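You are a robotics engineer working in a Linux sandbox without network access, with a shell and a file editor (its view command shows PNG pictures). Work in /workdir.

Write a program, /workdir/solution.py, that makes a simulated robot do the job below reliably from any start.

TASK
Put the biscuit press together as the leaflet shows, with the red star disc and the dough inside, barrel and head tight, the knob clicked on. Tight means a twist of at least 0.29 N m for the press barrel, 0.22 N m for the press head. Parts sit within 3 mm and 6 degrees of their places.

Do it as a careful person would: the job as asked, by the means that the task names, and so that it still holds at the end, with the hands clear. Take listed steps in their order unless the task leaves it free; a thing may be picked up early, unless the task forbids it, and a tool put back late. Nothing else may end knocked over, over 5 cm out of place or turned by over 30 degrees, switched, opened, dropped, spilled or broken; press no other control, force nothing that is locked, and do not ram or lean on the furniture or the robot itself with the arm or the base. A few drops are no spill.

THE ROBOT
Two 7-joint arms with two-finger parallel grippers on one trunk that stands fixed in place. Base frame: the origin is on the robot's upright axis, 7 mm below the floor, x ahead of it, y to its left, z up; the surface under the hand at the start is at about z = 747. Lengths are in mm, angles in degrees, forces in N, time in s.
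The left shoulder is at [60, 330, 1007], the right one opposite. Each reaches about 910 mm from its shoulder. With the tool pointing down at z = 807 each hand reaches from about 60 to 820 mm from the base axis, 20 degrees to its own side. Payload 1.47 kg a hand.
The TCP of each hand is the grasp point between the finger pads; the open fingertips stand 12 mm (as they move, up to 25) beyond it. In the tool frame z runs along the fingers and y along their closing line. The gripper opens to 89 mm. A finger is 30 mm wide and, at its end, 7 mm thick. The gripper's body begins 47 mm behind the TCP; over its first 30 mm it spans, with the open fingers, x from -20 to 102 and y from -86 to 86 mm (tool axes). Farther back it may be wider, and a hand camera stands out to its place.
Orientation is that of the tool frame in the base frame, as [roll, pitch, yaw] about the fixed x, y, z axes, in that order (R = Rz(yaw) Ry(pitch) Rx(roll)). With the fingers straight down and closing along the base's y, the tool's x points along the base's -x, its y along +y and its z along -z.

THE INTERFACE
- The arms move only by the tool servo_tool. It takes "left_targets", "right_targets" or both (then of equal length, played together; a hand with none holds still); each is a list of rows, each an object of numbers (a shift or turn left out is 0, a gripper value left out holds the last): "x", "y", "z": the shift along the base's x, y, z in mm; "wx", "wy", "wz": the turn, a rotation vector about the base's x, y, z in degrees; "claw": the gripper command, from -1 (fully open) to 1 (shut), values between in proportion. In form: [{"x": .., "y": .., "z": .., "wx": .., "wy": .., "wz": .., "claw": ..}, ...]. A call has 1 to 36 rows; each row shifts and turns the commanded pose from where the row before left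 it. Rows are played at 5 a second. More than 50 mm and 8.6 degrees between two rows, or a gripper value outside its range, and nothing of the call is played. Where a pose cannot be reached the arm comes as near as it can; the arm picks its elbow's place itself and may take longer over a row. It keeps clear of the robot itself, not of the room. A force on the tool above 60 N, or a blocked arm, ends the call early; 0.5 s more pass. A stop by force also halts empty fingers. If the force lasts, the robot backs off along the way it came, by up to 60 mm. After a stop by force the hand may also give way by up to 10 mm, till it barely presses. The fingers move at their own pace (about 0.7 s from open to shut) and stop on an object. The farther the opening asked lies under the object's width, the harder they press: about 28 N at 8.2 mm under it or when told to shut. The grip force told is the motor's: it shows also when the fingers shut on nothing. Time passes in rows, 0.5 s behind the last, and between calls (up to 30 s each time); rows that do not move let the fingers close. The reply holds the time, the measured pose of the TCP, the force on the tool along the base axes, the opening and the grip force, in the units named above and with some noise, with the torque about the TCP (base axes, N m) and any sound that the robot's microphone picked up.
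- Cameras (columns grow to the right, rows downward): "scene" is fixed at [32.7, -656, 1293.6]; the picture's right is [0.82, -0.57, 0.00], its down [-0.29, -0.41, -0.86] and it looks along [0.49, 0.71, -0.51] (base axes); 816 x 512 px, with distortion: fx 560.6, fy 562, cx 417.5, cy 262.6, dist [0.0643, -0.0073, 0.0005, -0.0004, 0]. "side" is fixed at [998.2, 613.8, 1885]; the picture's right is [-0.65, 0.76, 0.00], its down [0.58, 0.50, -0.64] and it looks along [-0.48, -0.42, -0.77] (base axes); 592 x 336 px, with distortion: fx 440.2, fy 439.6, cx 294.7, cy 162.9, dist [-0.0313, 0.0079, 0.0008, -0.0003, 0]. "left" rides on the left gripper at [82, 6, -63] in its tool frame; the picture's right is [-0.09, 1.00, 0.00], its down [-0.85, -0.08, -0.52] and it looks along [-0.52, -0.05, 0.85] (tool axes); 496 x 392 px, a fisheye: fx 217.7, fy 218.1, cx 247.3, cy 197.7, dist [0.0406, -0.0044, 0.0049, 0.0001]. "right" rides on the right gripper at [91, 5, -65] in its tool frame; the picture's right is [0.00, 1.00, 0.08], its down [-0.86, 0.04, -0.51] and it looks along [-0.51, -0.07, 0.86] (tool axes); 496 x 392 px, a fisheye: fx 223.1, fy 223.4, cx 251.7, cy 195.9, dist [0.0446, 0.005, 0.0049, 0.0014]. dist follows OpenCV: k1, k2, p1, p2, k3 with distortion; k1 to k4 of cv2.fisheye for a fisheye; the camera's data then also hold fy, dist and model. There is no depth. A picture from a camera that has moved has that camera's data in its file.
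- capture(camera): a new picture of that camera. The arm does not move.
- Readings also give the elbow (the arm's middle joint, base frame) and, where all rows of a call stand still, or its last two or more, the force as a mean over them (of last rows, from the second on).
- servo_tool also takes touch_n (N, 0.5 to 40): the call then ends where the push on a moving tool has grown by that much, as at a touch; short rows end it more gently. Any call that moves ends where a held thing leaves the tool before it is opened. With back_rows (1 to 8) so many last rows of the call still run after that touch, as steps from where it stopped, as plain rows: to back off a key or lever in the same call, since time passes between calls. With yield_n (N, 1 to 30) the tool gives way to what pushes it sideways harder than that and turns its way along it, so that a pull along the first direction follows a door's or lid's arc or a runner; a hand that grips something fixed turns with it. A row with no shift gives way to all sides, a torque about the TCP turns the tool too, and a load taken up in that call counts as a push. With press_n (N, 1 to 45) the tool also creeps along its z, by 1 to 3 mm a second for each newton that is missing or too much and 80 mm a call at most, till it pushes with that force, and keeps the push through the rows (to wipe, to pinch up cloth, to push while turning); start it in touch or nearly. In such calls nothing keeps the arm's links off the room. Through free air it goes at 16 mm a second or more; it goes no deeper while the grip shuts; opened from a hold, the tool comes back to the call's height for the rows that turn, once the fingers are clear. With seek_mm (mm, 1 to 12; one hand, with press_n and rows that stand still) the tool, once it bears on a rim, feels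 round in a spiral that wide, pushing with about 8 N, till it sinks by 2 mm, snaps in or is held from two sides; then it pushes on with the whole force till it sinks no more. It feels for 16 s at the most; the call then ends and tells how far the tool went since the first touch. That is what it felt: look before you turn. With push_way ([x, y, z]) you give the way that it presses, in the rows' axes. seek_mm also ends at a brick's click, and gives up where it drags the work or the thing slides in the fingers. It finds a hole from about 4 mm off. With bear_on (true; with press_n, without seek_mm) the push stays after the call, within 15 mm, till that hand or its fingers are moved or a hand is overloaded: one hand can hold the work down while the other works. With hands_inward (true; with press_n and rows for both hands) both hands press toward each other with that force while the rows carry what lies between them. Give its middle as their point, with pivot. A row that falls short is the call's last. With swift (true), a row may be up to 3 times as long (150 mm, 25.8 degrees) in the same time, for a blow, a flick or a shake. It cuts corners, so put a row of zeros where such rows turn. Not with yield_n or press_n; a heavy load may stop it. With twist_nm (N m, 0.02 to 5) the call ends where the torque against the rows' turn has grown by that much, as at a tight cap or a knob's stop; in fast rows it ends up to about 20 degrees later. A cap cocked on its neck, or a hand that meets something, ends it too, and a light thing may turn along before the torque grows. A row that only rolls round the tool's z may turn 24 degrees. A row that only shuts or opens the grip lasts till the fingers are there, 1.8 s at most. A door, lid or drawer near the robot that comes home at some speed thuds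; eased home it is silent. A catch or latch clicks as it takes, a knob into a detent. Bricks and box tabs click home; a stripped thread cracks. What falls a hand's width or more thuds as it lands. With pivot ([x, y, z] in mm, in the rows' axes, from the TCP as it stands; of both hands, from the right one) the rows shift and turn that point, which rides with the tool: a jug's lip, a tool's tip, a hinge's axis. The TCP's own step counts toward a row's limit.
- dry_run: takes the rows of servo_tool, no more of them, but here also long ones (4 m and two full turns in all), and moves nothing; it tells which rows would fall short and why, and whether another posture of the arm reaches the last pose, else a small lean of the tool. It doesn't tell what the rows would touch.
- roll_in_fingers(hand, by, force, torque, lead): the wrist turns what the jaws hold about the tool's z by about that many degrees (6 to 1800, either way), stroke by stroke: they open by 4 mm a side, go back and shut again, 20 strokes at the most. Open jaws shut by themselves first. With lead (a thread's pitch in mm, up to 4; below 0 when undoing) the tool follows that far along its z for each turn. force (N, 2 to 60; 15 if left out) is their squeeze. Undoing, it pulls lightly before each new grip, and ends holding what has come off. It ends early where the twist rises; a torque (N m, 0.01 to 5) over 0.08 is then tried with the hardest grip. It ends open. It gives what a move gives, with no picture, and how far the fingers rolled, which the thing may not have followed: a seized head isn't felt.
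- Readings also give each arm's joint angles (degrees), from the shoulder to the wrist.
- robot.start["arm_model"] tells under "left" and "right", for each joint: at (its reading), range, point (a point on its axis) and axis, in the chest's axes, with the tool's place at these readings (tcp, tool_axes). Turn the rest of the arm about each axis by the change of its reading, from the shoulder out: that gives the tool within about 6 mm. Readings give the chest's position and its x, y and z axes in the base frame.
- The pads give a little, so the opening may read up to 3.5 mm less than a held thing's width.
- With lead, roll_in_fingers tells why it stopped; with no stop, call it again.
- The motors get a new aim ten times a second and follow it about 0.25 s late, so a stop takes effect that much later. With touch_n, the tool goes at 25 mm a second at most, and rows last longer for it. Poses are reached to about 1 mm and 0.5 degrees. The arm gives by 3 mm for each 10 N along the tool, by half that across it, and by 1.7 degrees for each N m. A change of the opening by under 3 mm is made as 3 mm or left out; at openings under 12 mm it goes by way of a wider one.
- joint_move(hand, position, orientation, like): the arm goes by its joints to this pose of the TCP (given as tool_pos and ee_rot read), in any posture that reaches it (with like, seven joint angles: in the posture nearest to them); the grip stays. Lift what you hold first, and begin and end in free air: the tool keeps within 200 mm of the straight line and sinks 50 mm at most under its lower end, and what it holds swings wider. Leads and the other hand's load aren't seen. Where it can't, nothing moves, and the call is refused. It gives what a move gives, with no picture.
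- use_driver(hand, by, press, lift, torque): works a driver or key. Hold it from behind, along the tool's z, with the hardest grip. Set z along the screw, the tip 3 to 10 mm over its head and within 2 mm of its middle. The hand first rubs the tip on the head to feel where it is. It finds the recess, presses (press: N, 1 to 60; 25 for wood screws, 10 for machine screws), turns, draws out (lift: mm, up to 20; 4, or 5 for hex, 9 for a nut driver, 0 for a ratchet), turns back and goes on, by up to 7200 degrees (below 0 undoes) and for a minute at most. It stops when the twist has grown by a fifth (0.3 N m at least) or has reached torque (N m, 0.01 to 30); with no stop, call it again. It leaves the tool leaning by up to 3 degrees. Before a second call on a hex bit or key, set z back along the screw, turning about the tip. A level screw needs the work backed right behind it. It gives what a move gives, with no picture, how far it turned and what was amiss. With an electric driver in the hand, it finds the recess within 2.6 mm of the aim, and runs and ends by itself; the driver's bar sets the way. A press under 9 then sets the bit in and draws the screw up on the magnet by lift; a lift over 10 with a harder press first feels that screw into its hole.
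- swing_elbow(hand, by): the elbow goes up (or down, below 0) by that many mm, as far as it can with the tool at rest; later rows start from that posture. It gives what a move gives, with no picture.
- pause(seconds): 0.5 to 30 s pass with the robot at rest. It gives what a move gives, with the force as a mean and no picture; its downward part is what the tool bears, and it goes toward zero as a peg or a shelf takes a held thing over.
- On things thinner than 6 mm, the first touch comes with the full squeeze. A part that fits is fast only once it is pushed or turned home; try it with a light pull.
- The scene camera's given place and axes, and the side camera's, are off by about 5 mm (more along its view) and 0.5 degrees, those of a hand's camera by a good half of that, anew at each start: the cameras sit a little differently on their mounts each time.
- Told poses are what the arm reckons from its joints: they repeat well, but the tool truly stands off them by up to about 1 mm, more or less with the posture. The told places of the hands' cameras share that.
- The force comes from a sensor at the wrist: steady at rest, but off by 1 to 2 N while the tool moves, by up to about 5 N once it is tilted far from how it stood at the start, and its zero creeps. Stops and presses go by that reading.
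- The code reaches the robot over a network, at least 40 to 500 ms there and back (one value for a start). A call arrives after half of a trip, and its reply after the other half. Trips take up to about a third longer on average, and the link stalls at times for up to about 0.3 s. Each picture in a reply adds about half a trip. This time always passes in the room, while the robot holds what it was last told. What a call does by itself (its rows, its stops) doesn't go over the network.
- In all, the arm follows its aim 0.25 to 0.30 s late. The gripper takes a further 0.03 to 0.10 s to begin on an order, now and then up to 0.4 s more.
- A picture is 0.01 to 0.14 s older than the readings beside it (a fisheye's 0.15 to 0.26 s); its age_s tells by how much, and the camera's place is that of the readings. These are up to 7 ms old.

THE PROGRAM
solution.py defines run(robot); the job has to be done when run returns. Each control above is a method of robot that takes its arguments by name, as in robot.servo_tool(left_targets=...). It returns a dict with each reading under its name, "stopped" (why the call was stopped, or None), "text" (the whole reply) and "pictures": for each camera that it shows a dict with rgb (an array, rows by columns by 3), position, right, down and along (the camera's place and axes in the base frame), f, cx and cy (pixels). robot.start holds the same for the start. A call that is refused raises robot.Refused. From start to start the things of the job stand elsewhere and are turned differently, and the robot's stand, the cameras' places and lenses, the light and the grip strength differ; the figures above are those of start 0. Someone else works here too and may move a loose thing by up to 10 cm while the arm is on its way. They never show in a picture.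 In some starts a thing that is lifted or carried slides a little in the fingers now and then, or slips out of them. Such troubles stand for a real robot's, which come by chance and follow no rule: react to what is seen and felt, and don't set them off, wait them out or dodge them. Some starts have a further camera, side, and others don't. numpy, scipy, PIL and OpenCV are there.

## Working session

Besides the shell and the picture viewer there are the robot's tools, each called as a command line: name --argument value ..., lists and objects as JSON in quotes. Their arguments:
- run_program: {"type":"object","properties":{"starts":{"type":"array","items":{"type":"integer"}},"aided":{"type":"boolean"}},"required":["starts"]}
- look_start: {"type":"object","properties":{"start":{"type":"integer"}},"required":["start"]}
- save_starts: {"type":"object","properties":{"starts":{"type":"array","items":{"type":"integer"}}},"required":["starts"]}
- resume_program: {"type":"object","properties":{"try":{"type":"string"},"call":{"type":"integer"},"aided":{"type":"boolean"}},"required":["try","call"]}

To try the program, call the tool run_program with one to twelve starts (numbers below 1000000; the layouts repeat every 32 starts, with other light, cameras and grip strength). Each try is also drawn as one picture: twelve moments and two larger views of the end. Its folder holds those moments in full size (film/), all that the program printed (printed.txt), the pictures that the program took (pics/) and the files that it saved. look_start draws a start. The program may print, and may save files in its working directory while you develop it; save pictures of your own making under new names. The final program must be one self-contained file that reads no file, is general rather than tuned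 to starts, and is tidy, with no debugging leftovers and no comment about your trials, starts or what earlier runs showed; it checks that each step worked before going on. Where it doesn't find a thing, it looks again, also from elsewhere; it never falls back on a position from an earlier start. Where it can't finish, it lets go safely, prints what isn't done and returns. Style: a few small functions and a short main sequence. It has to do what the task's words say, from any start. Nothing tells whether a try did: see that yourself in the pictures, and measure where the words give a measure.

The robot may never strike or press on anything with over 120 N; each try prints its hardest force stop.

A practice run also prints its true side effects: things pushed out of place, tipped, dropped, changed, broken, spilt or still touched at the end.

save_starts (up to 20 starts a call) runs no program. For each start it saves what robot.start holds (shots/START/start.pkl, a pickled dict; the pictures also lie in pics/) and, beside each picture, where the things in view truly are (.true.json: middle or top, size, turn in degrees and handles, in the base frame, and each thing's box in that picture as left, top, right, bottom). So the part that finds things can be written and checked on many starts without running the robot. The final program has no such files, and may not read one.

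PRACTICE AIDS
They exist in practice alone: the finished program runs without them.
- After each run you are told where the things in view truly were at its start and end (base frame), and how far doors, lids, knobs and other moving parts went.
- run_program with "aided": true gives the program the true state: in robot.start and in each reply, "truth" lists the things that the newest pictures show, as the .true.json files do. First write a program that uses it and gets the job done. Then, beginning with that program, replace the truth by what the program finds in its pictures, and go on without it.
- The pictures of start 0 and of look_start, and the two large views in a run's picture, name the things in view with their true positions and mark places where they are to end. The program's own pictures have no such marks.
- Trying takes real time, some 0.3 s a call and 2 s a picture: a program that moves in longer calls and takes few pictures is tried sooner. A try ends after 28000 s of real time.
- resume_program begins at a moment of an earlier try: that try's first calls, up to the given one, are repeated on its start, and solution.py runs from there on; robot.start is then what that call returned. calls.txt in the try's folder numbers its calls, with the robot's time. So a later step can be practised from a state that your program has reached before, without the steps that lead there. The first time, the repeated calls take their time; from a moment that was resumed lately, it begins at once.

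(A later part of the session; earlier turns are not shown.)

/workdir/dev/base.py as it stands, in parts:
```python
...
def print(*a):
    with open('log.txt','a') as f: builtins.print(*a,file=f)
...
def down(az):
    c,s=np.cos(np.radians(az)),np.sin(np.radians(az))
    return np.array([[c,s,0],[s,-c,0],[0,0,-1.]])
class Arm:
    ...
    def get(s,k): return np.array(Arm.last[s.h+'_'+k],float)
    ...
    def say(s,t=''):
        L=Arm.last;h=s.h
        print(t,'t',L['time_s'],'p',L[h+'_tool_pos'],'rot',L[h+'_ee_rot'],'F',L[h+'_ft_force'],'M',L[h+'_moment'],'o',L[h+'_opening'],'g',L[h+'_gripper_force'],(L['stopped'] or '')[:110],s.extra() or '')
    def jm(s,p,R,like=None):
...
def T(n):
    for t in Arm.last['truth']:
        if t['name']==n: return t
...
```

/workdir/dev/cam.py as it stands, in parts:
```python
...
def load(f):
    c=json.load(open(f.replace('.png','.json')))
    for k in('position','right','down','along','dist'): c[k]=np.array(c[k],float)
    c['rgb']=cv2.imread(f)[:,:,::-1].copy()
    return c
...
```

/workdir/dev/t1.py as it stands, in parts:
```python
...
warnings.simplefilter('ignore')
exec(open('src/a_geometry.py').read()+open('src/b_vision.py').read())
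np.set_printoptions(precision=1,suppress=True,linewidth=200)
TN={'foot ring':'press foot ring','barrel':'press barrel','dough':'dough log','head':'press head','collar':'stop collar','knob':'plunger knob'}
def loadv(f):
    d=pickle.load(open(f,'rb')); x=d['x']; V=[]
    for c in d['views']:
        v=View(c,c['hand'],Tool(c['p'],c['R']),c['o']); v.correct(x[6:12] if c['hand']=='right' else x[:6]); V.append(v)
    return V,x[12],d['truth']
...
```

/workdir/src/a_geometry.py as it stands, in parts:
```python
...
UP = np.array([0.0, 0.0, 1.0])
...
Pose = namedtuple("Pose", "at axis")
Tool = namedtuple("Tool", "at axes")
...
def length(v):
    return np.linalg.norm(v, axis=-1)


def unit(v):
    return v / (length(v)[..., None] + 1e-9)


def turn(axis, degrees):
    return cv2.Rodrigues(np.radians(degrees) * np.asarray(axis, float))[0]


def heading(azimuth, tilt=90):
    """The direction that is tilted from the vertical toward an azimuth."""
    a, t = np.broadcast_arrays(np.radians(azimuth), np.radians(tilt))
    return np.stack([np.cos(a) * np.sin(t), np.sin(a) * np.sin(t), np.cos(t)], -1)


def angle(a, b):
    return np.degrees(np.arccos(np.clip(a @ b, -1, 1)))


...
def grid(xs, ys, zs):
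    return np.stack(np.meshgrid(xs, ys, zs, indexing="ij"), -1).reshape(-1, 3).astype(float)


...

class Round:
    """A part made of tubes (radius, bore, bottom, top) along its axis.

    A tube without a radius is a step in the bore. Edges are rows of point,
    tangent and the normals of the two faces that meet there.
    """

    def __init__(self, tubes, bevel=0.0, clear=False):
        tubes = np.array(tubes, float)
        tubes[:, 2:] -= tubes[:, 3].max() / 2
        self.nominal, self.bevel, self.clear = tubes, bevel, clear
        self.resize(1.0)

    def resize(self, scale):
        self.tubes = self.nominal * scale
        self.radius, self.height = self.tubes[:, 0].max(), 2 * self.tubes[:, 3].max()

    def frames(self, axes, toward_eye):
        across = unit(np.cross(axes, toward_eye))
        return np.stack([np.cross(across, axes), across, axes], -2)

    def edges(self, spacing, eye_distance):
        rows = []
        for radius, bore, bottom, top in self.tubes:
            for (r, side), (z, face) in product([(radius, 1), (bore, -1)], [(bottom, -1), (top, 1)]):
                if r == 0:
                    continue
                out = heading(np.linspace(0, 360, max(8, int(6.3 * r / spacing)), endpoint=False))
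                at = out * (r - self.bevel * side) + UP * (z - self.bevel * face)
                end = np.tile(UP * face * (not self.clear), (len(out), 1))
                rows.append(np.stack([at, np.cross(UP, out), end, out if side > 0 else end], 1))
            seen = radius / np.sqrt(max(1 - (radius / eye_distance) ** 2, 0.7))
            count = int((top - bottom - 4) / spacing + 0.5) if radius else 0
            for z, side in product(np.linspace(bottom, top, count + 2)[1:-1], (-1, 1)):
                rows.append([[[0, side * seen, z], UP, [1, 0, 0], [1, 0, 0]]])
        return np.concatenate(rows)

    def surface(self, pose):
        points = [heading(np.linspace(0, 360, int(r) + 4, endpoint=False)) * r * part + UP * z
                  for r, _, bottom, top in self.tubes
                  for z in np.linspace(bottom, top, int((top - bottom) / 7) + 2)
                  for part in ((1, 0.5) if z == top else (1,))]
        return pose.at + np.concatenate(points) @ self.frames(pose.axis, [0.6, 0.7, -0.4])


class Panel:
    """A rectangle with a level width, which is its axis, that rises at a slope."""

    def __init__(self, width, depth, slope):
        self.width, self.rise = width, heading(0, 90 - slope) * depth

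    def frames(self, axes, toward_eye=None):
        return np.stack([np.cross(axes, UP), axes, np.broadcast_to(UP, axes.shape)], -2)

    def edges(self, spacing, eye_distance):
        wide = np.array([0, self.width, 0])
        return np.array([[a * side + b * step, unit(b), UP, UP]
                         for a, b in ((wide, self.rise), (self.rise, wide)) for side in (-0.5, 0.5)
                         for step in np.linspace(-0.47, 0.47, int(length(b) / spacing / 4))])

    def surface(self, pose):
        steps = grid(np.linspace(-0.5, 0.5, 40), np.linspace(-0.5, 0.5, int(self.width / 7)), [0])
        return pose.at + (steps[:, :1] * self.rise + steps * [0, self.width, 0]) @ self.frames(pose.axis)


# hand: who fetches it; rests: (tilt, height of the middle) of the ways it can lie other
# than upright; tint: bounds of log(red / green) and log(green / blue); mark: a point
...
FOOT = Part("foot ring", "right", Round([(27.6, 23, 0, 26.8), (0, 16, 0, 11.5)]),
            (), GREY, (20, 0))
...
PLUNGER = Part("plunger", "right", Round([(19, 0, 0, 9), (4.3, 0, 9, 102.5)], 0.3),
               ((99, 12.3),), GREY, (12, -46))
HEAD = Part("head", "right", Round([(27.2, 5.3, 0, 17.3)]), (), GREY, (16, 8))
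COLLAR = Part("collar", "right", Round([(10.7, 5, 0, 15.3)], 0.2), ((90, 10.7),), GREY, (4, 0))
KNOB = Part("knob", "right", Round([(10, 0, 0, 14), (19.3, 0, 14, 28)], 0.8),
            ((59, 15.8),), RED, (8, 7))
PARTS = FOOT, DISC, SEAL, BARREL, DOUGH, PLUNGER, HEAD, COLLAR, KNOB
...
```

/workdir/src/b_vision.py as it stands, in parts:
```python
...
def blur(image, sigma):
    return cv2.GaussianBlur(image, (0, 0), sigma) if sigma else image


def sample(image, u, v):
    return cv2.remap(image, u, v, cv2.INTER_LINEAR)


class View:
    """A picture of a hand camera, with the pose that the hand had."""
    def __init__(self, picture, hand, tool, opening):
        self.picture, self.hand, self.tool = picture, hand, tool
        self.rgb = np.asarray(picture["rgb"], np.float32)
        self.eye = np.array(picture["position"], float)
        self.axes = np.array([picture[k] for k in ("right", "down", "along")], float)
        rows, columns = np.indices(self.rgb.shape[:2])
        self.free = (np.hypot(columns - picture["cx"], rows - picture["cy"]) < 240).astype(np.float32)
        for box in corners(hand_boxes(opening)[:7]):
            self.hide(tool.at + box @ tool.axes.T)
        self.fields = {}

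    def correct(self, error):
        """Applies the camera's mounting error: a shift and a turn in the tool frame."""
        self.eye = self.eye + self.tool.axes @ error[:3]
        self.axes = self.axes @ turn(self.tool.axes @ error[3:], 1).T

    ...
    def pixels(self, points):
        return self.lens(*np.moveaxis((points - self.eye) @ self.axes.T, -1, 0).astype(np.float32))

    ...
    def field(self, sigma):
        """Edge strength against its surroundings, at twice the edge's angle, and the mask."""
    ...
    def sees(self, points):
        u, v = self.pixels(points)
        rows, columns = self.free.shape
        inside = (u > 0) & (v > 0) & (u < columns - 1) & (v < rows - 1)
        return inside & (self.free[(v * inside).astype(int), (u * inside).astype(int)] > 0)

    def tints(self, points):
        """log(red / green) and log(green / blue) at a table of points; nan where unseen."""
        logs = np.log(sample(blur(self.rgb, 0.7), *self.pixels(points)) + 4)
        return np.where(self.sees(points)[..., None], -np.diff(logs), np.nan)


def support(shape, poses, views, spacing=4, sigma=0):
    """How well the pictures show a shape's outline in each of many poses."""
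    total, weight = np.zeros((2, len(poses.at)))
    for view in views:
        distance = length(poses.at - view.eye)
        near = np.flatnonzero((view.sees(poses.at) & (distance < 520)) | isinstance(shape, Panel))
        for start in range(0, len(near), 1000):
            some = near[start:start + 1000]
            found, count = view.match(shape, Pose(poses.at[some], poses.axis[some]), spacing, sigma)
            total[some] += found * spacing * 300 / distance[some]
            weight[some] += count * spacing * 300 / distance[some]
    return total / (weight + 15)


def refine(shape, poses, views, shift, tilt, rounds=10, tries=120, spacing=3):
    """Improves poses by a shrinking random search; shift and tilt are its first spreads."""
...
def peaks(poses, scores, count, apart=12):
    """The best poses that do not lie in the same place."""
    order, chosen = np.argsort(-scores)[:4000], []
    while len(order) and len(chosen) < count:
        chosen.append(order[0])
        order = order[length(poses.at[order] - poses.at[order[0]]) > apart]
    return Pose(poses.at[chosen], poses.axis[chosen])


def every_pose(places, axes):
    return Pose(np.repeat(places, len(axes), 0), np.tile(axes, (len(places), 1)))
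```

```bash
cd /workdir; cat > dev/t2.py <<'E'
from t1 import *
def tint(part,poses,views,white):
    ring=heading(np.arange(0,360,30))*part.mark[0]+UP*part.mark[1]
    pts=poses.at[:,None]+ring@part.shape.frames(poses.axis,[.6,.7,-.4])
    return np.nanmedian(np.concatenate([v.tints(pts)-white[v.hand] for v in views],1),1)
def rests(part,xy,tz):
    P=[]
    for g in (0,15)+((part.raised,) if part.raised else ()):
        P.append(every_pose(xy+UP*(tz+g+part.shape.height/2),[UP]))
        for tilt,h in part.rests: P.append(every_pose(xy+UP*(tz+g+h),heading(np.arange(0,180 if tilt==90 else 360,12 if part.shape.height>60 else 20),tilt)))
    return Pose(*map(np.concatenate,zip(*P)))
if __name__=='__main__':
 for f in sorted(glob.glob('data/*.pkl'))[int(sys.argv[1])::2]:
    V,tz,tr=loadv(f)
    white={h:np.nanmedian(np.concatenate([v.tints(grid(np.arange(420,800,10),np.arange(-500,500,10),[tz])[None])[0] for v in V if v.hand==h]),0) for h in('left','right')}
    for part in PARTS:
        t=time.time(); T=tr[TN.get(part.name,part.name)]
        ys=np.arange(-300,400,6) if part is FOOT else np.arange(-60,640,6)*(1 if part.hand=='left' else -1)
        W=[v for v in V if part is FOOT or v.hand==part.hand]
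        P=rests(part,grid(np.arange(240,880,6),ys,[0]),tz)
        s0=support(part.shape,P,W,max(4,part.shape.radius/2.2),2)
        p,s=refine(part.shape,peaks(P,s0,30),W,4,8,6,40,4); ti=tint(part,p,W,white)
        b=part.tint; ok=(ti[:,0]>b[0])&(ti[:,0]<b[1])&(ti[:,1]>b[2])&(ti[:,1]<b[3])
        e=length(p.at-T['centre']); g=np.argmax(s*(e<6)); w=np.argmax(s*(e>6)*ok)
        near=min(tr,key=lambda n:length(p.at[w]-tr[n]['centre']))
        print('%-8s %-4s rank %2d s %3.0f err %s tilt %.0f/%d tint %s %s| false %3.0f %s %.0f  t%.0f'%(part.name[:8],f[5:-4],g if e[g]<6 else -1,s[g]*100,p.at[g]-T['centre'],angle(p.axis[g],UP),T['tilt'],np.round(ti[g]*100).astype(int),'' if ok[g] else 'BAD',s[w]*100*ok[w],near[-8:],length(p.at[w]-tr[near]['centre']),time.time()-t),flush=True)
E
export OMP_NUM_THREADS=1; (python3 dev/t2.py 0 > /tmp/o0 & python3 dev/t2.py 1 > /tmp/o1; wait); sort /tmp/o0 /tmp/o1 | tr -s ' '
```

```text
barrel 108 rank 0 s 84 err [ 0.6 0.2 -0. ] tilt 89/90 tint [-8 -5] | false 73 wer disc 126 t3
barrel 32 rank 0 s 83 err [ 0. -0.5 0.2] tilt 90/90 tint [-9 -8] | false 59 wer disc 171 t3
barrel 35 rank 0 s 77 err [ 2. 0.1 -2.9] tilt 90/90 tint [-10 -5] | false 56 leaflet 209 t3
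barrel 36 rank 20 s 89 err [ 0.3 -0.7 0.6] tilt 98/99 tint [-8 -5] | false 75 ough log 129 t3
barrel 39 rank 1 s 115 err [ 0. -0.2 0.9] tilt 103/79 tint [-8 -3] | false 77 oot ring 114 t3
barrel 48 rank 0 s 102 err [-0.2 0.7 -1.9] tilt 101/79 tint [-11 -9] | false 75 s barrel 8 t3
barrel 51 rank 0 s 73 err [-0.4 -0.1 2.3] tilt 92/90 tint [-8 -8] | false 64 oot ring 174 t3
barrel 52 rank 0 s 96 err [ 0.4 0.1 -1.2] tilt 90/90 tint [-9 -2] | false 69 leaflet 213 t3
barrel 55 rank 0 s 83 err [ 1. -0.9 2.8] tilt 88/90 tint [-12 -9] | false 85 oot ring 207 t3
barrel 58 rank 0 s 70 err [ 0.2 0.6 -0.8] tilt 90/90 tint [-9 -7] | false 65 plunger 174 t3
barrel 62 rank 0 s 102 err [ 1.3 -0.2 -1.5] tilt 90/90 tint [-9 -3] | false 76 s barrel 8 t3
barrel 63 rank 0 s 82 err [ 0.7 2.5 -3.9] tilt 79/79 tint [-7 -4] | false 79 ger knob 147 t3
collar 108 rank 0 s 75 err [-0. 1.2 -1.5] tilt 13/0 tint [-3 -5] | false 66 ger knob 26 t2
collar 32 rank 0 s 104 err [ 0.8 1.7 -1. ] tilt 5/0 tint [ 0 -5] | false 63 p collar 180 t2
collar 35 rank 0 s 102 err [ 0.1 1. -0.2] tilt 3/0 tint [-8 -8] | false 82 p collar 74 t2
collar 36 rank 0 s 124 err [-0.3 0.6 -1.7] tilt 1/0 tint [-3 -5] | false 63 plunger 79 t2
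collar 39 rank 0 s 106 err [-0.6 -0.4 -0.3] tilt 3/0 tint [ -9 -10] | false 63 ger knob 144 t2
collar 48 rank 0 s 102 err [-1.1 -0.2 -1.4] tilt 1/0 tint [-2 -8] | false 57 ond disc 47 t2
collar 51 rank 0 s 116 err [-0.1 -0.2 -0.2] tilt 2/0 tint [-3 -9] | false 58 plunger 54 t2
collar 52 rank 0 s 107 err [-0.7 -0.9 -0.5] tilt 6/0 tint [-3 -4] | false 62 ger knob 74 t2
collar 55 rank 0 s 110 err [-0. -0.1 0.3] tilt 1/0 tint [-7 -7] | false 66 leaflet 162 t2
collar 58 rank 0 s 112 err [-0.5 1.2 -0.3] tilt 2/0 tint [-2 -3] | false 53 p collar 54 t2
collar 62 rank 0 s 119 err [-0.5 -0.4 0.4] tilt 1/0 tint [-4 -3] | false 81 p collar 9 t2
collar 63 rank 6 s 106 err [-0.3 0.4 -1.2] tilt 1/0 tint [-3 -6] | false 70 ess head 61 t2
dough 108 rank 0 s 106 err [-0.4 -0.5 0.4] tilt 90/90 tint [14 35] | false 61 ing ring 14 t1
dough 32 rank 0 s 109 err [ 1.3 0.8 -1.5] tilt 93/90 tint [14 28] | false 64 ing ring 12 t2
dough 35 rank 0 s 108 err [ 0.9 -0.2 -1.8] tilt 1/0 tint [10 42] | false 98 ough log 6 t1
dough 36 rank 0 s 122 err [ 0. 0.6 -0.8] tilt 0/0 tint [10 31] | false 68 wer disc 9 t2
dough 39 rank 0 s 113 err [-0.6 -0.7 -0.1] tilt 3/0 tint [12 43] | false 74 ing ring 13 t2
dough 48 rank 0 s 97 err [-0.7 0.8 -1.3] tilt 1/0 tint [17 41] | false 47 ing ring 9 t2
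dough 51 rank 0 s 96 err [0.1 0.2 0.5] tilt 2/0 tint [17 25] | false 72 ing ring 16 t2
dough 52 rank 0 s 107 err [ 0.3 0.6 -0.4] tilt 2/0 tint [16 30] | false 75 ough log 8 t2
dough 55 rank 0 s 91 err [-0.8 0. 1.6] tilt 87/90 tint [14 32] | false 48 wer disc 14 t2
dough 58 rank 0 s 81 err [ 0.5 -0.1 -0.8] tilt 2/0 tint [14 69] | false 56 ing ring 1 t2
dough 62 rank 0 s 96 err [ 0.9 -0.3 0.7] tilt 91/90 tint [ 9 35] | false 55 ing ring 9 t2
dough 63 rank 0 s 90 err [-0.5 0.4 -1. ] tilt 2/0 tint [13 41] | false 52 s barrel 109 t1
foot rin 108 rank 1 s 76 err [ 0.6 1.8 -1.4] tilt 3/0 tint [-3 -3] | false 72 leaflet 157 t1
foot rin 32 rank 1 s 79 err [ 0.7 0.3 -1.2] tilt 2/0 tint [-2 -2] | false 72 leaflet 158 t1
foot rin 35 rank 0 s 77 err [-0.1 0.3 -1.8] tilt 2/0 tint [-5 -4] | false 64 oot ring 6 t1
foot rin 36 rank 14 s 94 err [ 0.2 1.2 -0.8] tilt 1/0 tint [-2 -4] | false 70 p collar 128 t1
foot rin 39 rank 3 s 68 err [ 0. -0.1 -1.1] tilt 1/0 tint [-7 -8] | false 72 leaflet 157 t1
foot rin 48 rank 0 s 79 err [-0.5 -0.2 -2.4] tilt 2/0 tint [-2 -5] | false 64 leaflet 161 t1
foot rin 51 rank 19 s 86 err [ 0.5 -0.4 -0.8] tilt 1/0 tint [-2 -7] | false 74 leaflet 155 t1
foot rin 52 rank 18 s 79 err [ 0.8 -0.1 -3. ] tilt 2/0 tint [-5 -4] | false 66 leaflet 164 t1
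foot rin 55 rank 0 s 80 err [ 1. -0.5 -0.6] tilt 1/0 tint [-6 -5] | false 66 leaflet 159 t1
foot rin 58 rank 1 s 75 err [-0.3 0.9 -2.4] tilt 0/0 tint [-3 -5] | false 58 leaflet 165 t1
foot rin 62 rank 16 s 79 err [-0.5 -0.4 -0.6] tilt 1/0 tint [-4 -3] | false 66 leaflet 162 t1
foot rin 63 rank 0 s 100 err [ 0.1 0.6 -2.4] tilt 2/0 tint [-2 -6] | false 71 oot ring 7 t1
head 108 rank 1 s 74 err [ 1. 1.4 -1.3] tilt 7/0 tint [ 0 -2] | false 54 oot ring 4 t0
head 32 rank 0 s 125 err [-0.1 1.4 0.6] tilt 2/0 tint [-3 -3] | false 81 ess head 10 t0
head 35 rank 1 s 74 err [ 0.2 1.5 -0.8] tilt 3/0 tint [-3 -3] | false 55 ess head 8 t0
head 36 rank 2 s 94 err [1. 0.4 1.1] tilt 22/22 tint [-5 -8] | false 46 ess head 9 t0
head 39 rank 0 s 94 err [ 0.3 0.2 -0.5] tilt 6/0 tint [-5 -3] | false 66 ess head 9 t0
head 48 rank 7 s 93 err [ 0.2 -1.4 -1.2] tilt 23/23 tint [ 1 -1] | false 59 oot ring 4 t0
head 51 rank 20 s 93 err [ 0.8 -0.4 -2.2] tilt 2/0 tint [ 0 -5] | false 69 oot ring 6 t0
head 52 rank 1 s 113 err [ 0.3 -0.3 -0.6] tilt 1/0 tint [-5 -4] | false 82 ess head 7 t0
head 55 rank 11 s 37 err [-0.8 -0.6 -0.3] tilt 9/34 tint [-2 -4] | false 72 oot ring 6 t0
head 58 rank 1 s 90 err [ 0.5 1.9 -1.6] tilt 21/20 tint [8 8] | false 65 oot ring 4 t0
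head 62 rank 0 s 100 err [-0.5 -0.3 0.8] tilt 1/0 tint [-5 -4] | false 59 oot ring 3 t0
head 63 rank 8 s 95 err [ 0.8 -0.1 -1.2] tilt 18/29 tint [-2 -2] | false 82 ess head 6 t0
knob 108 rank 0 s 75 err [ 0.7 1. -3.3] tilt 2/0 tint [105 22] | false 71 ger knob 6 t3
knob 32 rank 1 s 77 err [ 0.5 0.1 -3.3] tilt 5/0 tint [94 58] | false 71 ger knob 7 t3
knob 35 rank 4 s 69 err [-1.2 1.3 -2.7] tilt 5/0 tint [107 5] | false 51 plunger 127 t3
knob 36 rank 4 s 69 err [ 0.8 0.8 -4.3] tilt 3/0 tint [104 -18] | false 65 ger knob 7 t3
knob 39 rank -1 s 51 err [154.3 4.2 -8.8] tilt 6/0 tint [123 -2] | false 57 leaflet 160 t3
knob 48 rank 1 s 69 err [-1.5 -1.5 -3.2] tilt 6/0 tint [103 -1] | false 55 leaflet 158 t3
knob 51 rank 0 s 80 err [ 0.4 -0.2 -3.2] tilt 2/0 tint [124 14] | false 58 ger knob 11 t3
knob 52 rank -1 s 88 err [-93.5 173.8 -3.4] tilt 1/60 tint [0 3] BAD| false 59 leaflet 157 t3
knob 55 rank 0 s 74 err [ 0.2 -0.6 -1.9] tilt 5/0 tint [122 -6] | false 64 ger knob 7 t3
knob 58 rank 0 s 72 err [-0.2 0.5 -3.2] tilt 2/0 tint [ 88 -11] | false 57 leaflet 158 t4
knob 62 rank 0 s 69 err [ 0.2 -0.6 -0.9] tilt 9/0 tint [97 40] | false 55 leaflet 156 t3
knob 63 rank 0 s 73 err [ 0.1 0.4 -2.4] tilt 6/0 tint [87 4] | false 64 ger knob 8 t3
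plunger 108 rank 0 s 96 err [0.2 1.6 0.3] tilt 1/0 tint [0 1] | false 64 oot ring 145 t6
plunger 32 rank 0 s 114 err [0.2 1.3 1.5] tilt 1/0 tint [0 0] | false 72 ess head 242 t7
plunger 35 rank 1 s 69 err [ 4.4 0.9 -0.5] tilt 98/99 tint [2 4] | false 60 ess head 331 t6
plunger 36 rank 0 s 121 err [-0.1 -0.8 1.1] tilt 1/0 tint [0 1] | false 70 er stand 52 t7
plunger 39 rank 6 s 95 err [-1. -0.3 2.3] tilt 2/0 tint [-4 -2] | false 79 oot ring 99 t6
plunger 48 rank 0 s 107 err [-0.6 -0.5 0.8] tilt 1/0 tint [2 1] | false 66 oot ring 170 t7
plunger 51 rank 0 s 108 err [-0.2 -0.5 2. ] tilt 1/0 tint [-1 -3] | false 74 p collar 214 t7
plunger 52 rank 0 s 119 err [-0.5 -1.1 2.2] tilt 0/0 tint [0 2] | false 76 p collar 99 t7
plunger 55 rank 0 s 107 err [-0.1 -0.6 0.2] tilt 0/0 tint [-2 1] | false 90 plunger 9 t7
plunger 58 rank 0 s 110 err [-0.2 1.3 0.9] tilt 0/0 tint [-1 0] | false 82 oot ring 197 t7
plunger 62 rank 0 s 114 err [-0. 0.6 0.3] tilt 0/0 tint [-2 4] | false 107 plunger 6 t7
plunger 63 rank 3 s 115 err [-0.2 0.2 0.2] tilt 1/0 tint [1 2] | false 83 ger knob 125 t7
sealing 108 rank 0 s 99 err [-0.2 -0.7 0.6] tilt 5/0 tint [-17 -17] | false 89 oot ring 13 t0
sealing 32 rank 0 s 105 err [ 0.6 -0.5 -0.5] tilt 1/0 tint [-25 -14] | false 78 ing ring 10 t0
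sealing 35 rank 2 s 90 err [ 0.4 -0.1 -1.3] tilt 6/0 tint [-25 -21] | false 83 oot ring 13 t0
sealing 36 rank 0 s 114 err [ 0.2 -0.1 0.7] tilt 1/0 tint [-21 -24] | false 88 oot ring 12 t0
sealing 39 rank 1 s 102 err [-0.7 -0.6 0.7] tilt 9/0 tint [-26 -28] | false 78 oot ring 11 t0
sealing 48 rank 0 s 107 err [-0.5 -0.1 -0.8] tilt 1/0 tint [-35 -25] | false 92 ing ring 7 t0
sealing 51 rank 2 s 95 err [-0. 0.7 2.4] tilt 3/0 tint [-14 -25] | false 84 ing ring 6 t0
sealing 52 rank 0 s 98 err [ 0.2 0.8 -2.3] tilt 5/0 tint [-36 -21] | false 92 oot ring 11 t0
sealing 55 rank 0 s 99 err [1.2 0.1 0.1] tilt 1/0 tint [-34 -20] | false 85 ing ring 7 t0
sealing 58 rank 0 s 101 err [ 0.2 0.4 -0.8] tilt 5/0 tint [-43 -29] | false 93 ing ring 6 t0
sealing 62 rank 19 s 96 err [ 0.8 -1. -0.6] tilt 8/0 tint [-22 -22] | false 82 oot ring 13 t0
sealing 63 rank 0 s 103 err [-0.8 1. 0.1] tilt 1/0 tint [-22 -25] | false 96 oot ring 12 t0
star dis 108 rank 3 s 118 err [-0.4 -0.3 0.4] tilt 6/0 tint [108 40] | false 72 tar disc 13 t0
star dis 32 rank 3 s 120 err [ 0.9 -0.7 0.7] tilt 4/0 tint [38 3] BAD| false 0 ing ring 2 t0
star dis 35 rank 2 s 110 err [0.1 0.3 0.9] tilt 5/0 tint [102 16] | false 77 plunger 118 t0
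star dis 36 rank 3 s 136 err [-0.6 -0.1 -0.1] tilt 0/0 tint [61 -7] | false 67 tar disc 6 t0
star dis 39 rank 3 s 117 err [-0.3 -0. 0.8] tilt 6/0 tint [107 88] | false 66 tar disc 16 t0
star dis 48 rank 2 s 128 err [-0.2 0.2 -0.7] tilt 2/0 tint [140 3] | false 66 tar disc 13 t0
star dis 51 rank 6 s 113 err [-0.4 -0. -1.6] tilt 12/0 tint [90 9] | false 61 tar disc 19 t0
star dis 52 rank 2 s 132 err [ 0.1 0.5 -1.6] tilt 3/0 tint [103 -6] | false 103 tar disc 7 t0
star dis 55 rank 18 s 133 err [ 0.4 -0.4 1.2] tilt 1/0 tint [130 -40] | false 63 tar disc 16 t0
star dis 58 rank 1 s 126 err [0.6 0.6 0.8] tilt 2/0 tint [98 69] | false 95 leaflet 153 t0
star dis 62 rank 3 s 113 err [ 0.3 -0.9 -1.6] tilt 6/0 tint [107 -5] | false 84 tar disc 7 t0
star dis 63 rank 4 s 117 err [-0.2 0.3 0.9] tilt 4/0 tint [72 -3] | false 93 tar disc 8 t0
```

```bash
cd /workdir; cat > /tmp/h.py <<'E'
import sys; sys.path.insert(0,'dev')
from t1 import *
H={}
rs=np.arange(2,32,.25); zs=np.arange(34,-4,-.25); az=np.arange(0,360,10); o=heading(az); tg=np.cross(UP,o)
for f in sorted(glob.glob('data/*.pkl')):
    V,tz,tr=loadv(f); sc=(tr['press barrel']['size'][2]/101.5+tr['plunger']['size'][2]/102.5)/2
    for part in (FOOT,HEAD,COLLAR,KNOB,PLUNGER):
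        T=tr[TN.get(part.name,part.name)]
        if T['tilt']: continue
        W=[v for v in V if v.sees(np.array([T['centre']]))[0] and length(v.eye-T['centre'])<450]
        p,s=refine(part.shape,Pose(np.array(T['centre']),UP),W,[1,1,0],0,6); c=p.at[0]-UP*part.shape.height/2*sc
        P=(c+sc*(rs[None,:,None,None]*o+zs[:,None,None,None]*UP)).reshape(-1,len(az),3)
        for v in W:
            u,w=v.pixels(P); du,dv=np.subtract(v.pixels(P+tg*.3),(u,w)); F=sample(v.field(0),u,w)
            S=((F[...,0]*(du*du-dv*dv)+F[...,1]*2*du*dv)/(du*du+dv*dv)).reshape(len(zs),len(rs),-1)
            H.setdefault(part.name,[]).append(S.mean(2))
out=[]
for n,h in H.items():
    h=np.mean(h,0); m=(h==cv2.dilate(h,np.ones((13,13))))&(h>.3)
    print(n,[(rs[j],zs[i],round(float(h[i,j]),2)) for i,j in zip(*np.nonzero(m))].__repr__().replace('np.float64',''))
    out.append(cv2.applyColorMap(cv2.resize((h/1.2*255).clip(0,255).astype(np.uint8),None,fx=2.5,fy=2.5),cv2.COLORMAP_TURBO))
cv2.imwrite('v/a.png',np.hstack(out))
E
python3 /tmp/h.py
```

```text
foot ring [((22.75), (26.75), 1.21), ((28.25), (26.0), 0.68), ((15.5), (10.0), 0.93), ((29.0), (4.0), 0.47), ((27.5), (-1.5), 0.45)]
head [((4.5), (16.75), 1.39), ((27.75), (16.75), 1.03)]
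collar [((4.5), (15.0), 0.96), ((10.75), (13.75), 1.08), ((11.5), (3.5), 1.11)]
knob [((19.0), (24.5), 0.98)]
plunger [((4.25), (11.5), 0.8), ((19.25), (10.75), 1.34)]
```

View /workdir/v/a.png

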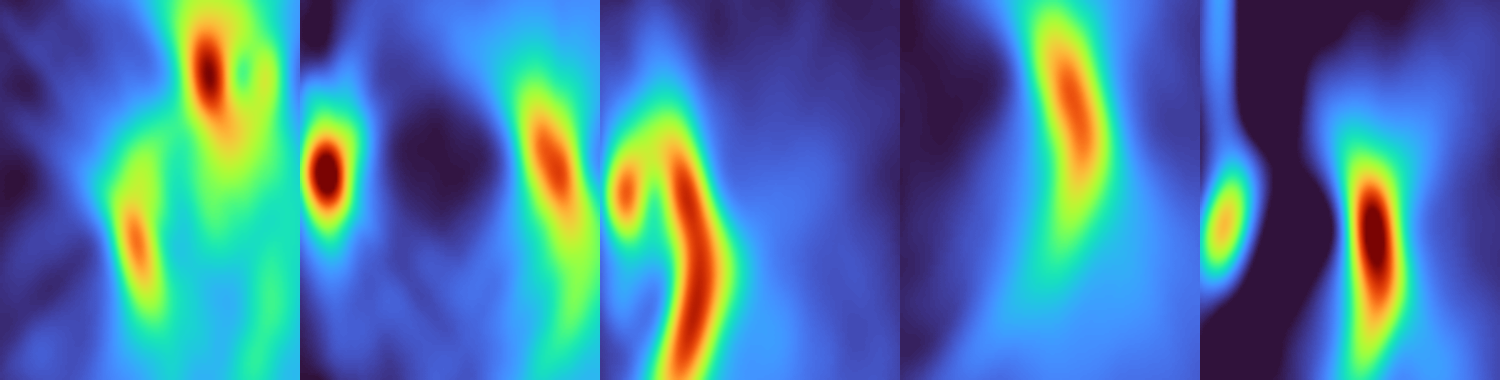

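```bash
cd /workdir; python3 - <<'E'
import pickle,numpy as np
from scipy.spatial.transform import Rotation as Ro
for s in (9,12,0,1,2,3,4,5,6,7):
    m=pickle.load(open(f'shots/{s}/start.pkl','rb'))
    print(s,[np.round(Ro.from_euler('xyz',m[h+'_ee_rot'],degrees=True).as_matrix().T@(m['pictures'][h]['position']-m[h+'_tool_pos']),1) for h in('left','right')])
s=open('src/a_geometry.py').read()
a=s.index('class Round:'); b=s.index('class Panel:')
s=s[:a]+'''class Round:
    """A part made of drums (radius, bottom, top) along its axis.

    Further rims are (radius, height, facing): they show from the side that is
    tilted so far from the axis, outward. Edges are rows of point, tangent and
    the normals of the two faces that meet there.
    """

    def __init__(self, height, drums, rims=(), bevel=0.0, clear=False):
        self.nominal, self.bevel, self.clear = (height, drums, rims), bevel, clear
        self.resize(1.0)

    def resize(self, scale):
        height, drums, rims = self.nominal
        self.drums = (np.array(drums) - [0, height / 2, height / 2]) * scale
        self.rims = [(r * scale, (z - height / 2) * scale, facing, facing) for r, z, facing in rims]
        for r, bottom, top in self.drums:
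            self.rims += [(r - self.bevel, bottom + self.bevel, 180, 0 if self.clear else 90),
                          (r - self.bevel, top - self.bevel, 0, 180 if self.clear else 90)]
        self.radius, self.height = self.drums[:, 0].max(), height * scale

    def frames(self, axes, toward_eye=(0.6, 0.7, -0.4)):
        across = unit(np.cross(axes, toward_eye))
        return np.stack([np.cross(across, axes), across, axes], -2)

    def edges(self, spacing, eye_distance):
        rows = []
        for r, z, first, second in self.rims:
            around = np.linspace(0, 360, max(8, int(6.3 * r / spacing)), endpoint=False)
            rows.append(np.stack([heading(around) * r + UP * z, heading(around + 90),
                                  heading(around, first), heading(around, second)], 1))
        for r, bottom, top in self.drums:
            flank = r / np.sqrt(max(1 - (r / eye_distance) ** 2, 0.7))
            heights = np.linspace(bottom, top, int((top - bottom - 4) / spacing + 2.5))[1:-1]
            rows += [[[[0, side * flank, z], UP, [1, 0, 0], [1, 0, 0]]]
                     for z in heights for side in (-1, 1)]
        return np.concatenate(rows)

    def surface(self, pose):
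        points = [heading(np.linspace(0, 360, int(r) + 4, endpoint=False)) * r * share + UP * z
                  for r, bottom, top in self.drums
                  for z in np.linspace(bottom, top, int((top - bottom) / 7) + 2)
                  for share in ((1, 0.5) if z == top else (1,))]
        return pose.at + np.concatenate(points) @ self.frames(pose.axis)


'''+s[b:]
a=s.index('# hand: who fetches it')
s=s[:a]+'''# hand: who fetches the part.  seat: its bottom's height in the finished press.
# width, grips: where the jaws take it, as (lean of the hand against its axis, distance
# under its top, fingertips beyond that point), best first.
# rests: (tilt, height of its middle) of the ways it can lie besides standing.
# tint: bounds of log(red / green), log(green / blue) and log(blue / blue around it),
# on the ring mark (radius, height over its middle).  ends: 2 if either end may go down.
Part = namedtuple("Part", "name hand shape seat width grips rests tint mark ends")
GREY, RED = ((-0.2, 0.15), (-0.2, 0.15)), ((0.5, 9), (-9, 9), (-9, 9))
FOOT = Part("foot ring", "right", Round(26.8, [(28, 0, 26.8)], [(22.8, 26.8, 0), (15.5, 10.5, -25)]),
            0, 55, ((0, 9, 10), (0, 5, 5)), (), GREY + ((-9, 0.1),), (20, 0), 1)
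DISC = Part("star disc", "left", Round(3, [(22.5, 0, 3)]),
            11, 45, ((0, 1.5, 3.5), (0, 1.5, 1)), ((0, 15.5),), RED, (19.5, 1), 2)
SEAL = Part("sealing ring", "left", Round(4, [(22.5, 0.6, 3.4)], [(18.3, 2, 0)]),
            14, 45, ((0, 2, 4), (0, 2, 1.5)), ((0, 14),), ((-9, -0.14), (-9, -0.1), (0, 9)), (20.5, 1), 2)
BARREL = Part("barrel", "left", Round(101.5, [(22.5, 0, 101.5)], [(22.5, 7.5, 90), (22.5, 94, 90)], clear=True),
              18, 45, ((50, 28, 8), (60, 28, 8), (40, 28, 4), (60, 45, 5), (0, 10, 10)),
              ((90, 22.5),), ((-0.2, 0.05), (-0.2, 0.05), (0.15, 9)), (8, 0), 2)
DOUGH = Part("dough", "left", Round(53, [(17.5, 0, 53)], bevel=0.8),
             14, 35, ((0, 8, 10), (50, 16, 4), (60, 16, 4), (25, 10, 8)),
             ((90, 17.5),), ((0, 0.25), (0.2, 0.9), (-9, 9)), (8, 0), 2)
PLUNGER = Part("plunger", "right", Round(102.5, [(19.1, 0, 11), (4.3, 11, 102.5)], bevel=0.2),
               67, 8.6, ((0, 9, 10), (55, 42, 0), (25, 12, 8), (55, 42, -3)),
               ((99, 12.3),), GREY + ((0, 9),), (12, -44), 1)
HEAD = Part("head", "right", Round(17.3, [(27.6, 0, 17.3)], [(4.6, 17, 0)]),
            107.5, 55, ((0, 8, 5), (0, 6, 3)), ((25, 19),), GREY + ((-9, 9),), (16, 8), 1)
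COLLAR = Part("collar", "right", Round(15.3, [(10.8, 0, 15.3)], [(4.6, 15.3, 0)], bevel=0.2),
              125, 21, ((0, 7, 4), (0, 5, 3), (55, 8, -1)), ((90, 10.8),), GREY + ((-9, -0.2),), (4, 0), 2)
KNOB = Part("knob", "right", Round(28, [(19.3, 14.5, 26)], [(9.7, 0, 125)], bevel=0.5),
            159.5, 38, ((0, 7, 8), (15, 7, 6), (30, 7, 4)), ((59, 15.8),), RED, (8, 7), 1)
PARTS = DISC, KNOB, SEAL, DOUGH, FOOT, HEAD, COLLAR, PLUNGER, BARREL
ROD = Round(24, [(4.3, 0, 24)], bevel=0.4)
BOARD_HEIGHT, LEAFLET_HEIGHT, LEAFLET = 15, 136.5, Panel(420, 297, 60)


'''
open('src/a_geometry.py','w').write(s)
s=open('src/b_vision.py').read()
a=s.index('    def tints('); b=s.index('def support(')
s=s[:a]+'''    def colours(self, points):
        """White-balanced log colours at a table of points, masked where unseen."""
        logs = np.log(sample(blur(self.rgb, 0.7), *self.pixels(points)) + 4) - self.white
        return np.ma.array(logs, mask=np.repeat(~self.sees(points)[..., None], 3, -1))

    def features(self, height):
        """Rays to marks on the table, and their descriptors as seen from straight above."""
        steps = np.arange(-480, 480, 1.3)
        plane = grid(self.eye[0] + steps, self.eye[1] + steps, [height]).reshape(len(steps), -1, 3)
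        grey = np.log(self.rgb.mean(2) + 8)
        grey = np.clip(128 + 250 * (grey - blur(grey, 12)), 0, 255).astype(np.uint8)
        flat = cv2.remap(grey, *self.pixels(plane), cv2.INTER_CUBIC)
        sift = cv2.SIFT_create(1200, contrastThreshold=0.02, enable_precise_upscale=True)
        mask = cv2.erode(self.sees(plane).astype(np.uint8), np.ones((13, 13)))
        marks = list({mark.pt: mark for mark in sift.detect(flat, mask)}.values())
        for mark in marks:
            mark.angle = 0
        marks, descriptors = sift.compute(flat, marks)
        offsets = np.array([mark.pt[::-1] for mark in marks]) * 1.3 + steps[0]
        return unit(np.c_[offsets, np.full(len(marks), height - self.eye[2])]), descriptors


def calibrate(views, rough_height):
    """The table's height and both cameras' mounting errors, from marks seen twice."""
    marks = [view.features(rough_height) for view in views]
    pairs = [((i, j), (marks[i][0][best.queryIdx], marks[j][0][best.trainIdx]))
             for i, j in combinations(range(len(views)), 2)
             for best, second in cv2.BFMatcher().knnMatch(marks[i][1], marks[j][1], k=2)
             if best.distance < 0.7 * second.distance]
    which, rays = map(np.array, zip(*pairs))
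    eyes, tools = np.array([v.eye for v in views]), np.array([v.tool.axes for v in views])
    hands = [int(view.hand == "right") for view in views]

    def sights(x, used):
        shift, twist = np.einsum("vij,vkj->kvi", tools, x[:12].reshape(2, 2, 3)[hands])
        return (eyes + shift)[which[used]], rays[used] + np.cross(np.radians(twist)[which[used]], rays[used])

    def crossings(x, used):
        eye, ray = sights(x, used)
        normal, base = np.cross(ray[:, 0], ray[:, 1]), eye[:, 1] - eye[:, 0]
        reach = (np.cross(base, ray[:, 1]) * normal).sum(1) / length(normal) ** 2
        return (base * unit(normal)).sum(1), eye[:, 0, 2] + ray[:, 0, 2] * reach

    def misses(x, used):
        eye, ray = sights(x, used)
        hit = eye + ray * ((x[12] - eye[..., 2]) / ray[..., 2])[..., None]
        return (hit[:, 0, :2] - hit[:, 1, :2]).ravel()

    def solve(residuals, x):
        prior = np.r_[np.tile([0.3, 0.3, 0.3, 3, 3, 3], 2), 0]
        return least_squares(lambda y: np.r_[residuals(y), y * prior], x, loss="cauchy").x

    used = np.flatnonzero(length(np.cross(rays[:, 0], rays[:, 1])) > 0.25)
    gaps, heights = crossings(np.zeros(13), used)
    used = used[(abs(gaps) < 12) & (abs(heights - rough_height) < 45)]
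    x = solve(lambda y: crossings(y, used)[0], np.zeros(13))
    heights = crossings(x, used)[1]
    x[12] = max(rough_height + np.arange(-30, 30, 0.5), key=lambda z: (
        (abs(heights - z) < 2).sum() + 0.7 * (abs(heights - z - BOARD_HEIGHT) < 2).sum()))
    used = used[abs(heights - x[12]) < 4]
    x = solve(lambda y: misses(y, used), x)
    return x[12], {"left": x[:6], "right": x[6:12]}


'''+s[b:]
s=s.replace('''    def correct(self, error):
        """Applies the camera's mounting error: a shift and a turn in the tool frame."""
''','''    def correct(self, error, white):
        """Applies the camera's mounting error (shift and turn in the tool frame) and colour cast."""
        self.white = white
''').replace("self.picture, self.hand, self.tool = picture, hand, tool","self.picture, self.hand, self.tool, self.white = picture, hand, tool, 0")
s+='''def tints(part, poses, views):
    ring = heading(np.arange(0, 360, 30))
    on = poses.at[:, None] + (ring * part.mark[0] + UP * part.mark[1]) @ part.shape.frames(poses.axis)
    around = on.mean(1, keepdims=True) + ring * (part.shape.radius + 22)
    seen = []
    for view in views:
        colour, ground = (np.ma.median(view.colours(points), 1) for points in (on, around))
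        seen.append(np.ma.column_stack([-np.diff(colour), colour[:, 2] - ground[:, 2]]))
    return np.ma.median(np.ma.stack(seen), 0).filled(0)


def off_colour(part, poses, views):
    tint = tints(part, poses, views)
    return abs(tint - np.clip(tint, *np.transpose(part.tint))).sum(1)


def search(part, places, views):
    """The best (score, pose) of a part that rests at one of these places on the table or a board."""
    shape, sets = part.shape, []
    for ground, (tilt, middle) in product((0, BOARD_HEIGHT), ((0, shape.height / 2),) + part.rests):
        turns = np.arange(0, 360 / part.ends if tilt else 1, 12 if shape.height > 60 else 24)
        sets.append(every_pose(places + UP * (ground + middle), heading(turns, tilt)))
    poses = Pose(*map(np.concatenate, zip(*sets)))
    poses, scores = peaks(poses, support(shape, poses, views, max(4, shape.radius / 2.2), 2), 400, 5)
    poses, _ = peaks(poses, scores - off_colour(part, poses, views), 40, 9)
    poses, scores = refine(shape, poses, views, 4, 8, 6, 40, 4)
    poses, _ = peaks(poses, scores - 2 * off_colour(part, poses, views), 4, 5)
    poses, scores = refine(shape, poses, views, 2, 5, 7)
    scores -= 2 * off_colour(part, poses, views)
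    return scores.max(), Pose(poses.at[scores.argmax()], poses.axis[scores.argmax()])


'''
s=s.replace("return Pose(poses.at[chosen], poses.axis[chosen])","return Pose(poses.at[chosen], poses.axis[chosen]), scores[chosen]").replace('"""The best poses that do not lie in the same place."""','"""The best poses that do not lie in the same place, and their scores."""')
open('src/b_vision.py','w').write(s)
E
cat > dev/t2.py <<'E'
import pickle,glob,time,sys,warnings
exec(open('src/a_geometry.py').read()+open('src/b_vision.py').read())
np.set_printoptions(precision=1,suppress=True,linewidth=200)
TN={'foot ring':'press foot ring','barrel':'press barrel','dough':'dough log','head':'press head','collar':'stop collar','knob':'plunger knob'}
for f in sorted(glob.glob('data/*.pkl'))[int(sys.argv[1])::2]:
    d=pickle.load(open(f,'rb')); tr=d['truth']; t=time.time()
    V=[View(c,c['hand'],Tool(c['p'],c['R']),c['o']) for c in d['views']]
    tz,err=calibrate(V,740)
    top=grid(np.arange(420,800,10),np.arange(-500,500,10),[tz])[None]
    white={h:np.ma.median(np.ma.concatenate([(lambda c:c-c[:,1:2])(v.colours(top)[0]) for v in V if v.hand==h]),0).data for h in err}
    for v in V: v.correct(err[v.hand],white[v.hand])
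    L=tr['biscuit press leaflet']; found=[]; line='%-4s dz %.1f '%(f[5:-4],tz-d['x'][12])
    for part in PARTS:
        T=tr[TN.get(part.name,part.name)]
        ys=np.arange(-300,400,6) if part is FOOT else np.arange(-60,640,6)*(1 if part.hand=='left' else -1)
        W=[v for v in V if part is FOOT or v.hand==part.hand]
        P=grid(np.arange(240,880,6),ys,[tz]); q=(P-L['centre'])@turn(UP,L['yaw']); P=P[(abs(q[:,0])>210)|(abs(q[:,1])>96)]
        for g in found: P=P[length((P-g)[:,:2])>28]
        s,p=search(part,P,W); found.append(p.at); e=p.at-T['centre']; dt=abs(angle(p.axis,UP)-T['tilt']); 
        if part.ends==2: dt=min(dt,abs(180-angle(p.axis,UP)-T['tilt']))
        line+='|%s %3.0f %.1f %+.1f %2.0f %+.1f'%(part.name[:2],s*100,length(e[:2]),e[2],dt,tints(part,Pose(p.at[None],p.axis[None]),W)[0,2])
    print(line,round(time.time()-t),flush=True)
E
export OMP_NUM_THREADS=1; (python3 dev/t2.py 0 > /tmp/o0 & python3 dev/t2.py 1 > /tmp/o1; wait); sort /tmp/o0 /tmp/o1
```

```text
9 [array([ 89.6,  -2.5, -65.4]), array([ 89.2,   2.8, -70. ])]
12 [array([ 93. ,  -5. , -68.8]), array([ 86.8,   5. , -70.2])]
0 [array([ 82.4,   5.7, -64. ]), array([ 90.3,   5.1, -65.6])]
1 [array([ 94.6,  -2.3, -69.7]), array([ 93.8,  -5.4, -66.6])]
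2 [array([ 88.3,   0.5, -64.4]), array([ 92.5,  -2.2, -65.8])]
3 [array([ 89.7,   5.8, -64.2]), array([ 93.5,  -5.4, -67.4])]
4 [array([ 90.1,  -2.7, -65.5]), array([ 84.5,  -3. , -63.7])]
5 [array([ 89.5,  -5.8, -68.8]), array([ 90.9,   5.6, -66.7])]
6 [array([ 83.7,  -2.4, -65.2]), array([ 87.8,  -2.5, -67.6])]
7 [array([ 83.7,  -0.3, -63.7]), array([ 94.1,  -1.5, -68.9])]
108  dz -0.1 |st 118 0.4 +0.6  5 -0.6|kn 104 2.9 -2.2 29 -0.8|se 107 0.6 +1.3  3 +0.6|do 106 0.6 +0.5  1 +0.1|fo  80 1.5 -0.5  1 -0.4|he  75 1.7 -1.0  9 -0.0|co  81 0.8 -1.0  2 -0.8|pl  98 1.3 +0.3  1 +0.7|ba  75 0.9 -0.2  1 +0.4 24
32   dz 0.6 |st  94 1.0 +1.2  3 +0.1|kn 107 4.1 -2.6 34 -1.1|se 112 0.8 +0.8  1 +0.6|do 111 2.4 +0.4  3 +0.1|fo  83 0.9 -0.3  1 -0.5|he 124 1.3 +1.2  1 +0.4|co 106 1.8 +0.3  3 -0.9|pl 117 1.4 +1.4  0 +0.6|ba  81 1.2 -1.2  0 +0.3 25
35   dz -0.1 |st 111 0.4 +0.5  6 -0.2|kn  96 1.3 -1.2 10 -0.3|se  98 0.6 -0.5  8 +0.8|do 110 0.5 -2.4  2 +0.5|fo  79 0.5 -1.5  2 -0.2|he  88 335.0 +14.1 42 +0.0|co 103 1.1 +0.1  4 -0.8|pl  70 3.2 +0.8  3 +0.4|ba  74 2.5 +0.2  0 +0.6 24
36   dz 0.2 |st 136 0.2 +0.2  2 +0.0|kn  99 0.4 -2.1  2 -0.3|se 122 0.1 +1.4  2 +0.6|do 124 0.5 -1.2  1 +0.0|fo 118 223.3 +2.1 46 +0.0|he  95 0.6 +0.3  0 +0.2|co 125 0.7 -1.3  2 -1.0|pl 124 0.2 -0.5  0 +0.7|ba  72 0.3 +0.3  1 +0.1 24
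39   dz 0.1 |st 115 0.2 -0.0  8 -0.9|kn  86 0.4 -2.2  2 -0.4|se 111 1.0 -0.3  4 +0.8|do 111 0.8 -0.7  3 +0.1|fo  87 327.2 -1.5 50 +0.1|he  93 0.1 -1.2  8 -0.9|co 108 0.9 +0.1  1 -0.9|pl  94 0.7 +1.4  2 +0.3|ba  95 0.4 -0.3  2 +0.8 23
48   dz -0.1 |st 128 0.2 -0.4  1 -0.3|kn  96 2.0 -1.2  5 -0.4|se 121 0.6 +0.5  1 +0.9|do  98 1.1 -1.2  2 -0.2|fo  80 0.2 -2.1  0 -0.5|he  94 1.2 -1.0  1 +0.0|co 104 1.2 -1.1  3 -1.2|pl 110 0.8 +0.0  0 +0.7|ba  98 0.8 -0.7  0 +0.4 25
51   dz -0.0 |st 113 0.4 -0.9 11 -0.3|kn 108 0.4 -2.4  6 -0.6|se 105 0.7 +1.3  7 +0.5|do  96 0.5 -1.1  2 -0.1|fo  88 0.2 -1.3  1 -0.4|he  92 0.5 -1.6  7 -0.1|co 118 0.1 -0.5  2 -1.2|pl 111 0.1 +1.9  1 +0.5|ba  65 2.0 -1.4  3 +0.3 25
52   dz 0.2 |st 132 0.4 -0.9  3 -0.2|kn  90 0.7 -1.0  1 -0.9|se 114 0.7 -0.0  0 +0.6|do 107 0.8 -0.9  2 -0.3|fo  80 0.4 -2.9  3 -0.5|he 112 0.6 -0.9  1 +0.7|co 115 0.9 -1.6  1 -0.9|pl 121 0.8 +0.1  1 +0.5|ba  83 0.7 -1.4  0 +0.6 24
55   dz -1.0 |st 135 0.6 +0.4  0 -0.0|kn 102 0.7 -1.2  3 -0.7|se 107 1.0 +0.6  2 +0.6|do  94 0.8 +0.5  6 -0.1|fo  91 170.7 -1.5 54 +0.1|he 100 0.5 -0.2  1 +0.1|co 112 0.3 -0.5  1 -0.6|pl 113 0.6 -0.5  0 +0.3|ba  80 1.0 +1.7  0 +0.8 23
58   dz -0.0 |st 127 0.7 +0.3  3 -0.6|kn  98 0.4 -2.2  3 -0.2|se 114 0.6 -0.8  3 +0.9|do  81 1.0 -1.4  2 -0.5|fo  78 0.6 -1.5  1 -0.3|he  95 1.7 -1.0  1 -0.1|co 115 1.2 -0.7  2 -0.9|pl 117 0.9 +0.6  0 +0.5|ba  68 0.8 -0.8  1 +0.2 25
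62   dz -0.2 |st 116 0.9 -1.9  6 -0.3|kn  98 0.0 -1.1  5 -0.5|se 102 0.8 -0.0  5 +0.6|do  99 0.9 -0.0  4 +0.1|fo 108 337.4 +22.7 42 -0.2|he 101 367.6 -3.4 38 -0.2|co 122 0.6 +0.1  3 -0.8|pl 123 0.6 +1.5  0 +0.5|ba  87 1.4 -0.6  0 +0.9 25
63   dz -0.2 |st 118 0.7 -0.1  5 +0.1|kn  97 4.5 -3.6 33 -0.7|se 111 1.0 +1.1  0 +0.8|do  90 0.9 -1.3  3 -0.3|fo 105 0.9 -1.2  1 -0.5|he 131 339.4 +7.4 22 -0.6|co 106 0.3 -1.2  1 -0.4|pl 118 0.2 -0.2  0 +0.6|ba  80 1.6 -1.3  0 +0.3 24
```

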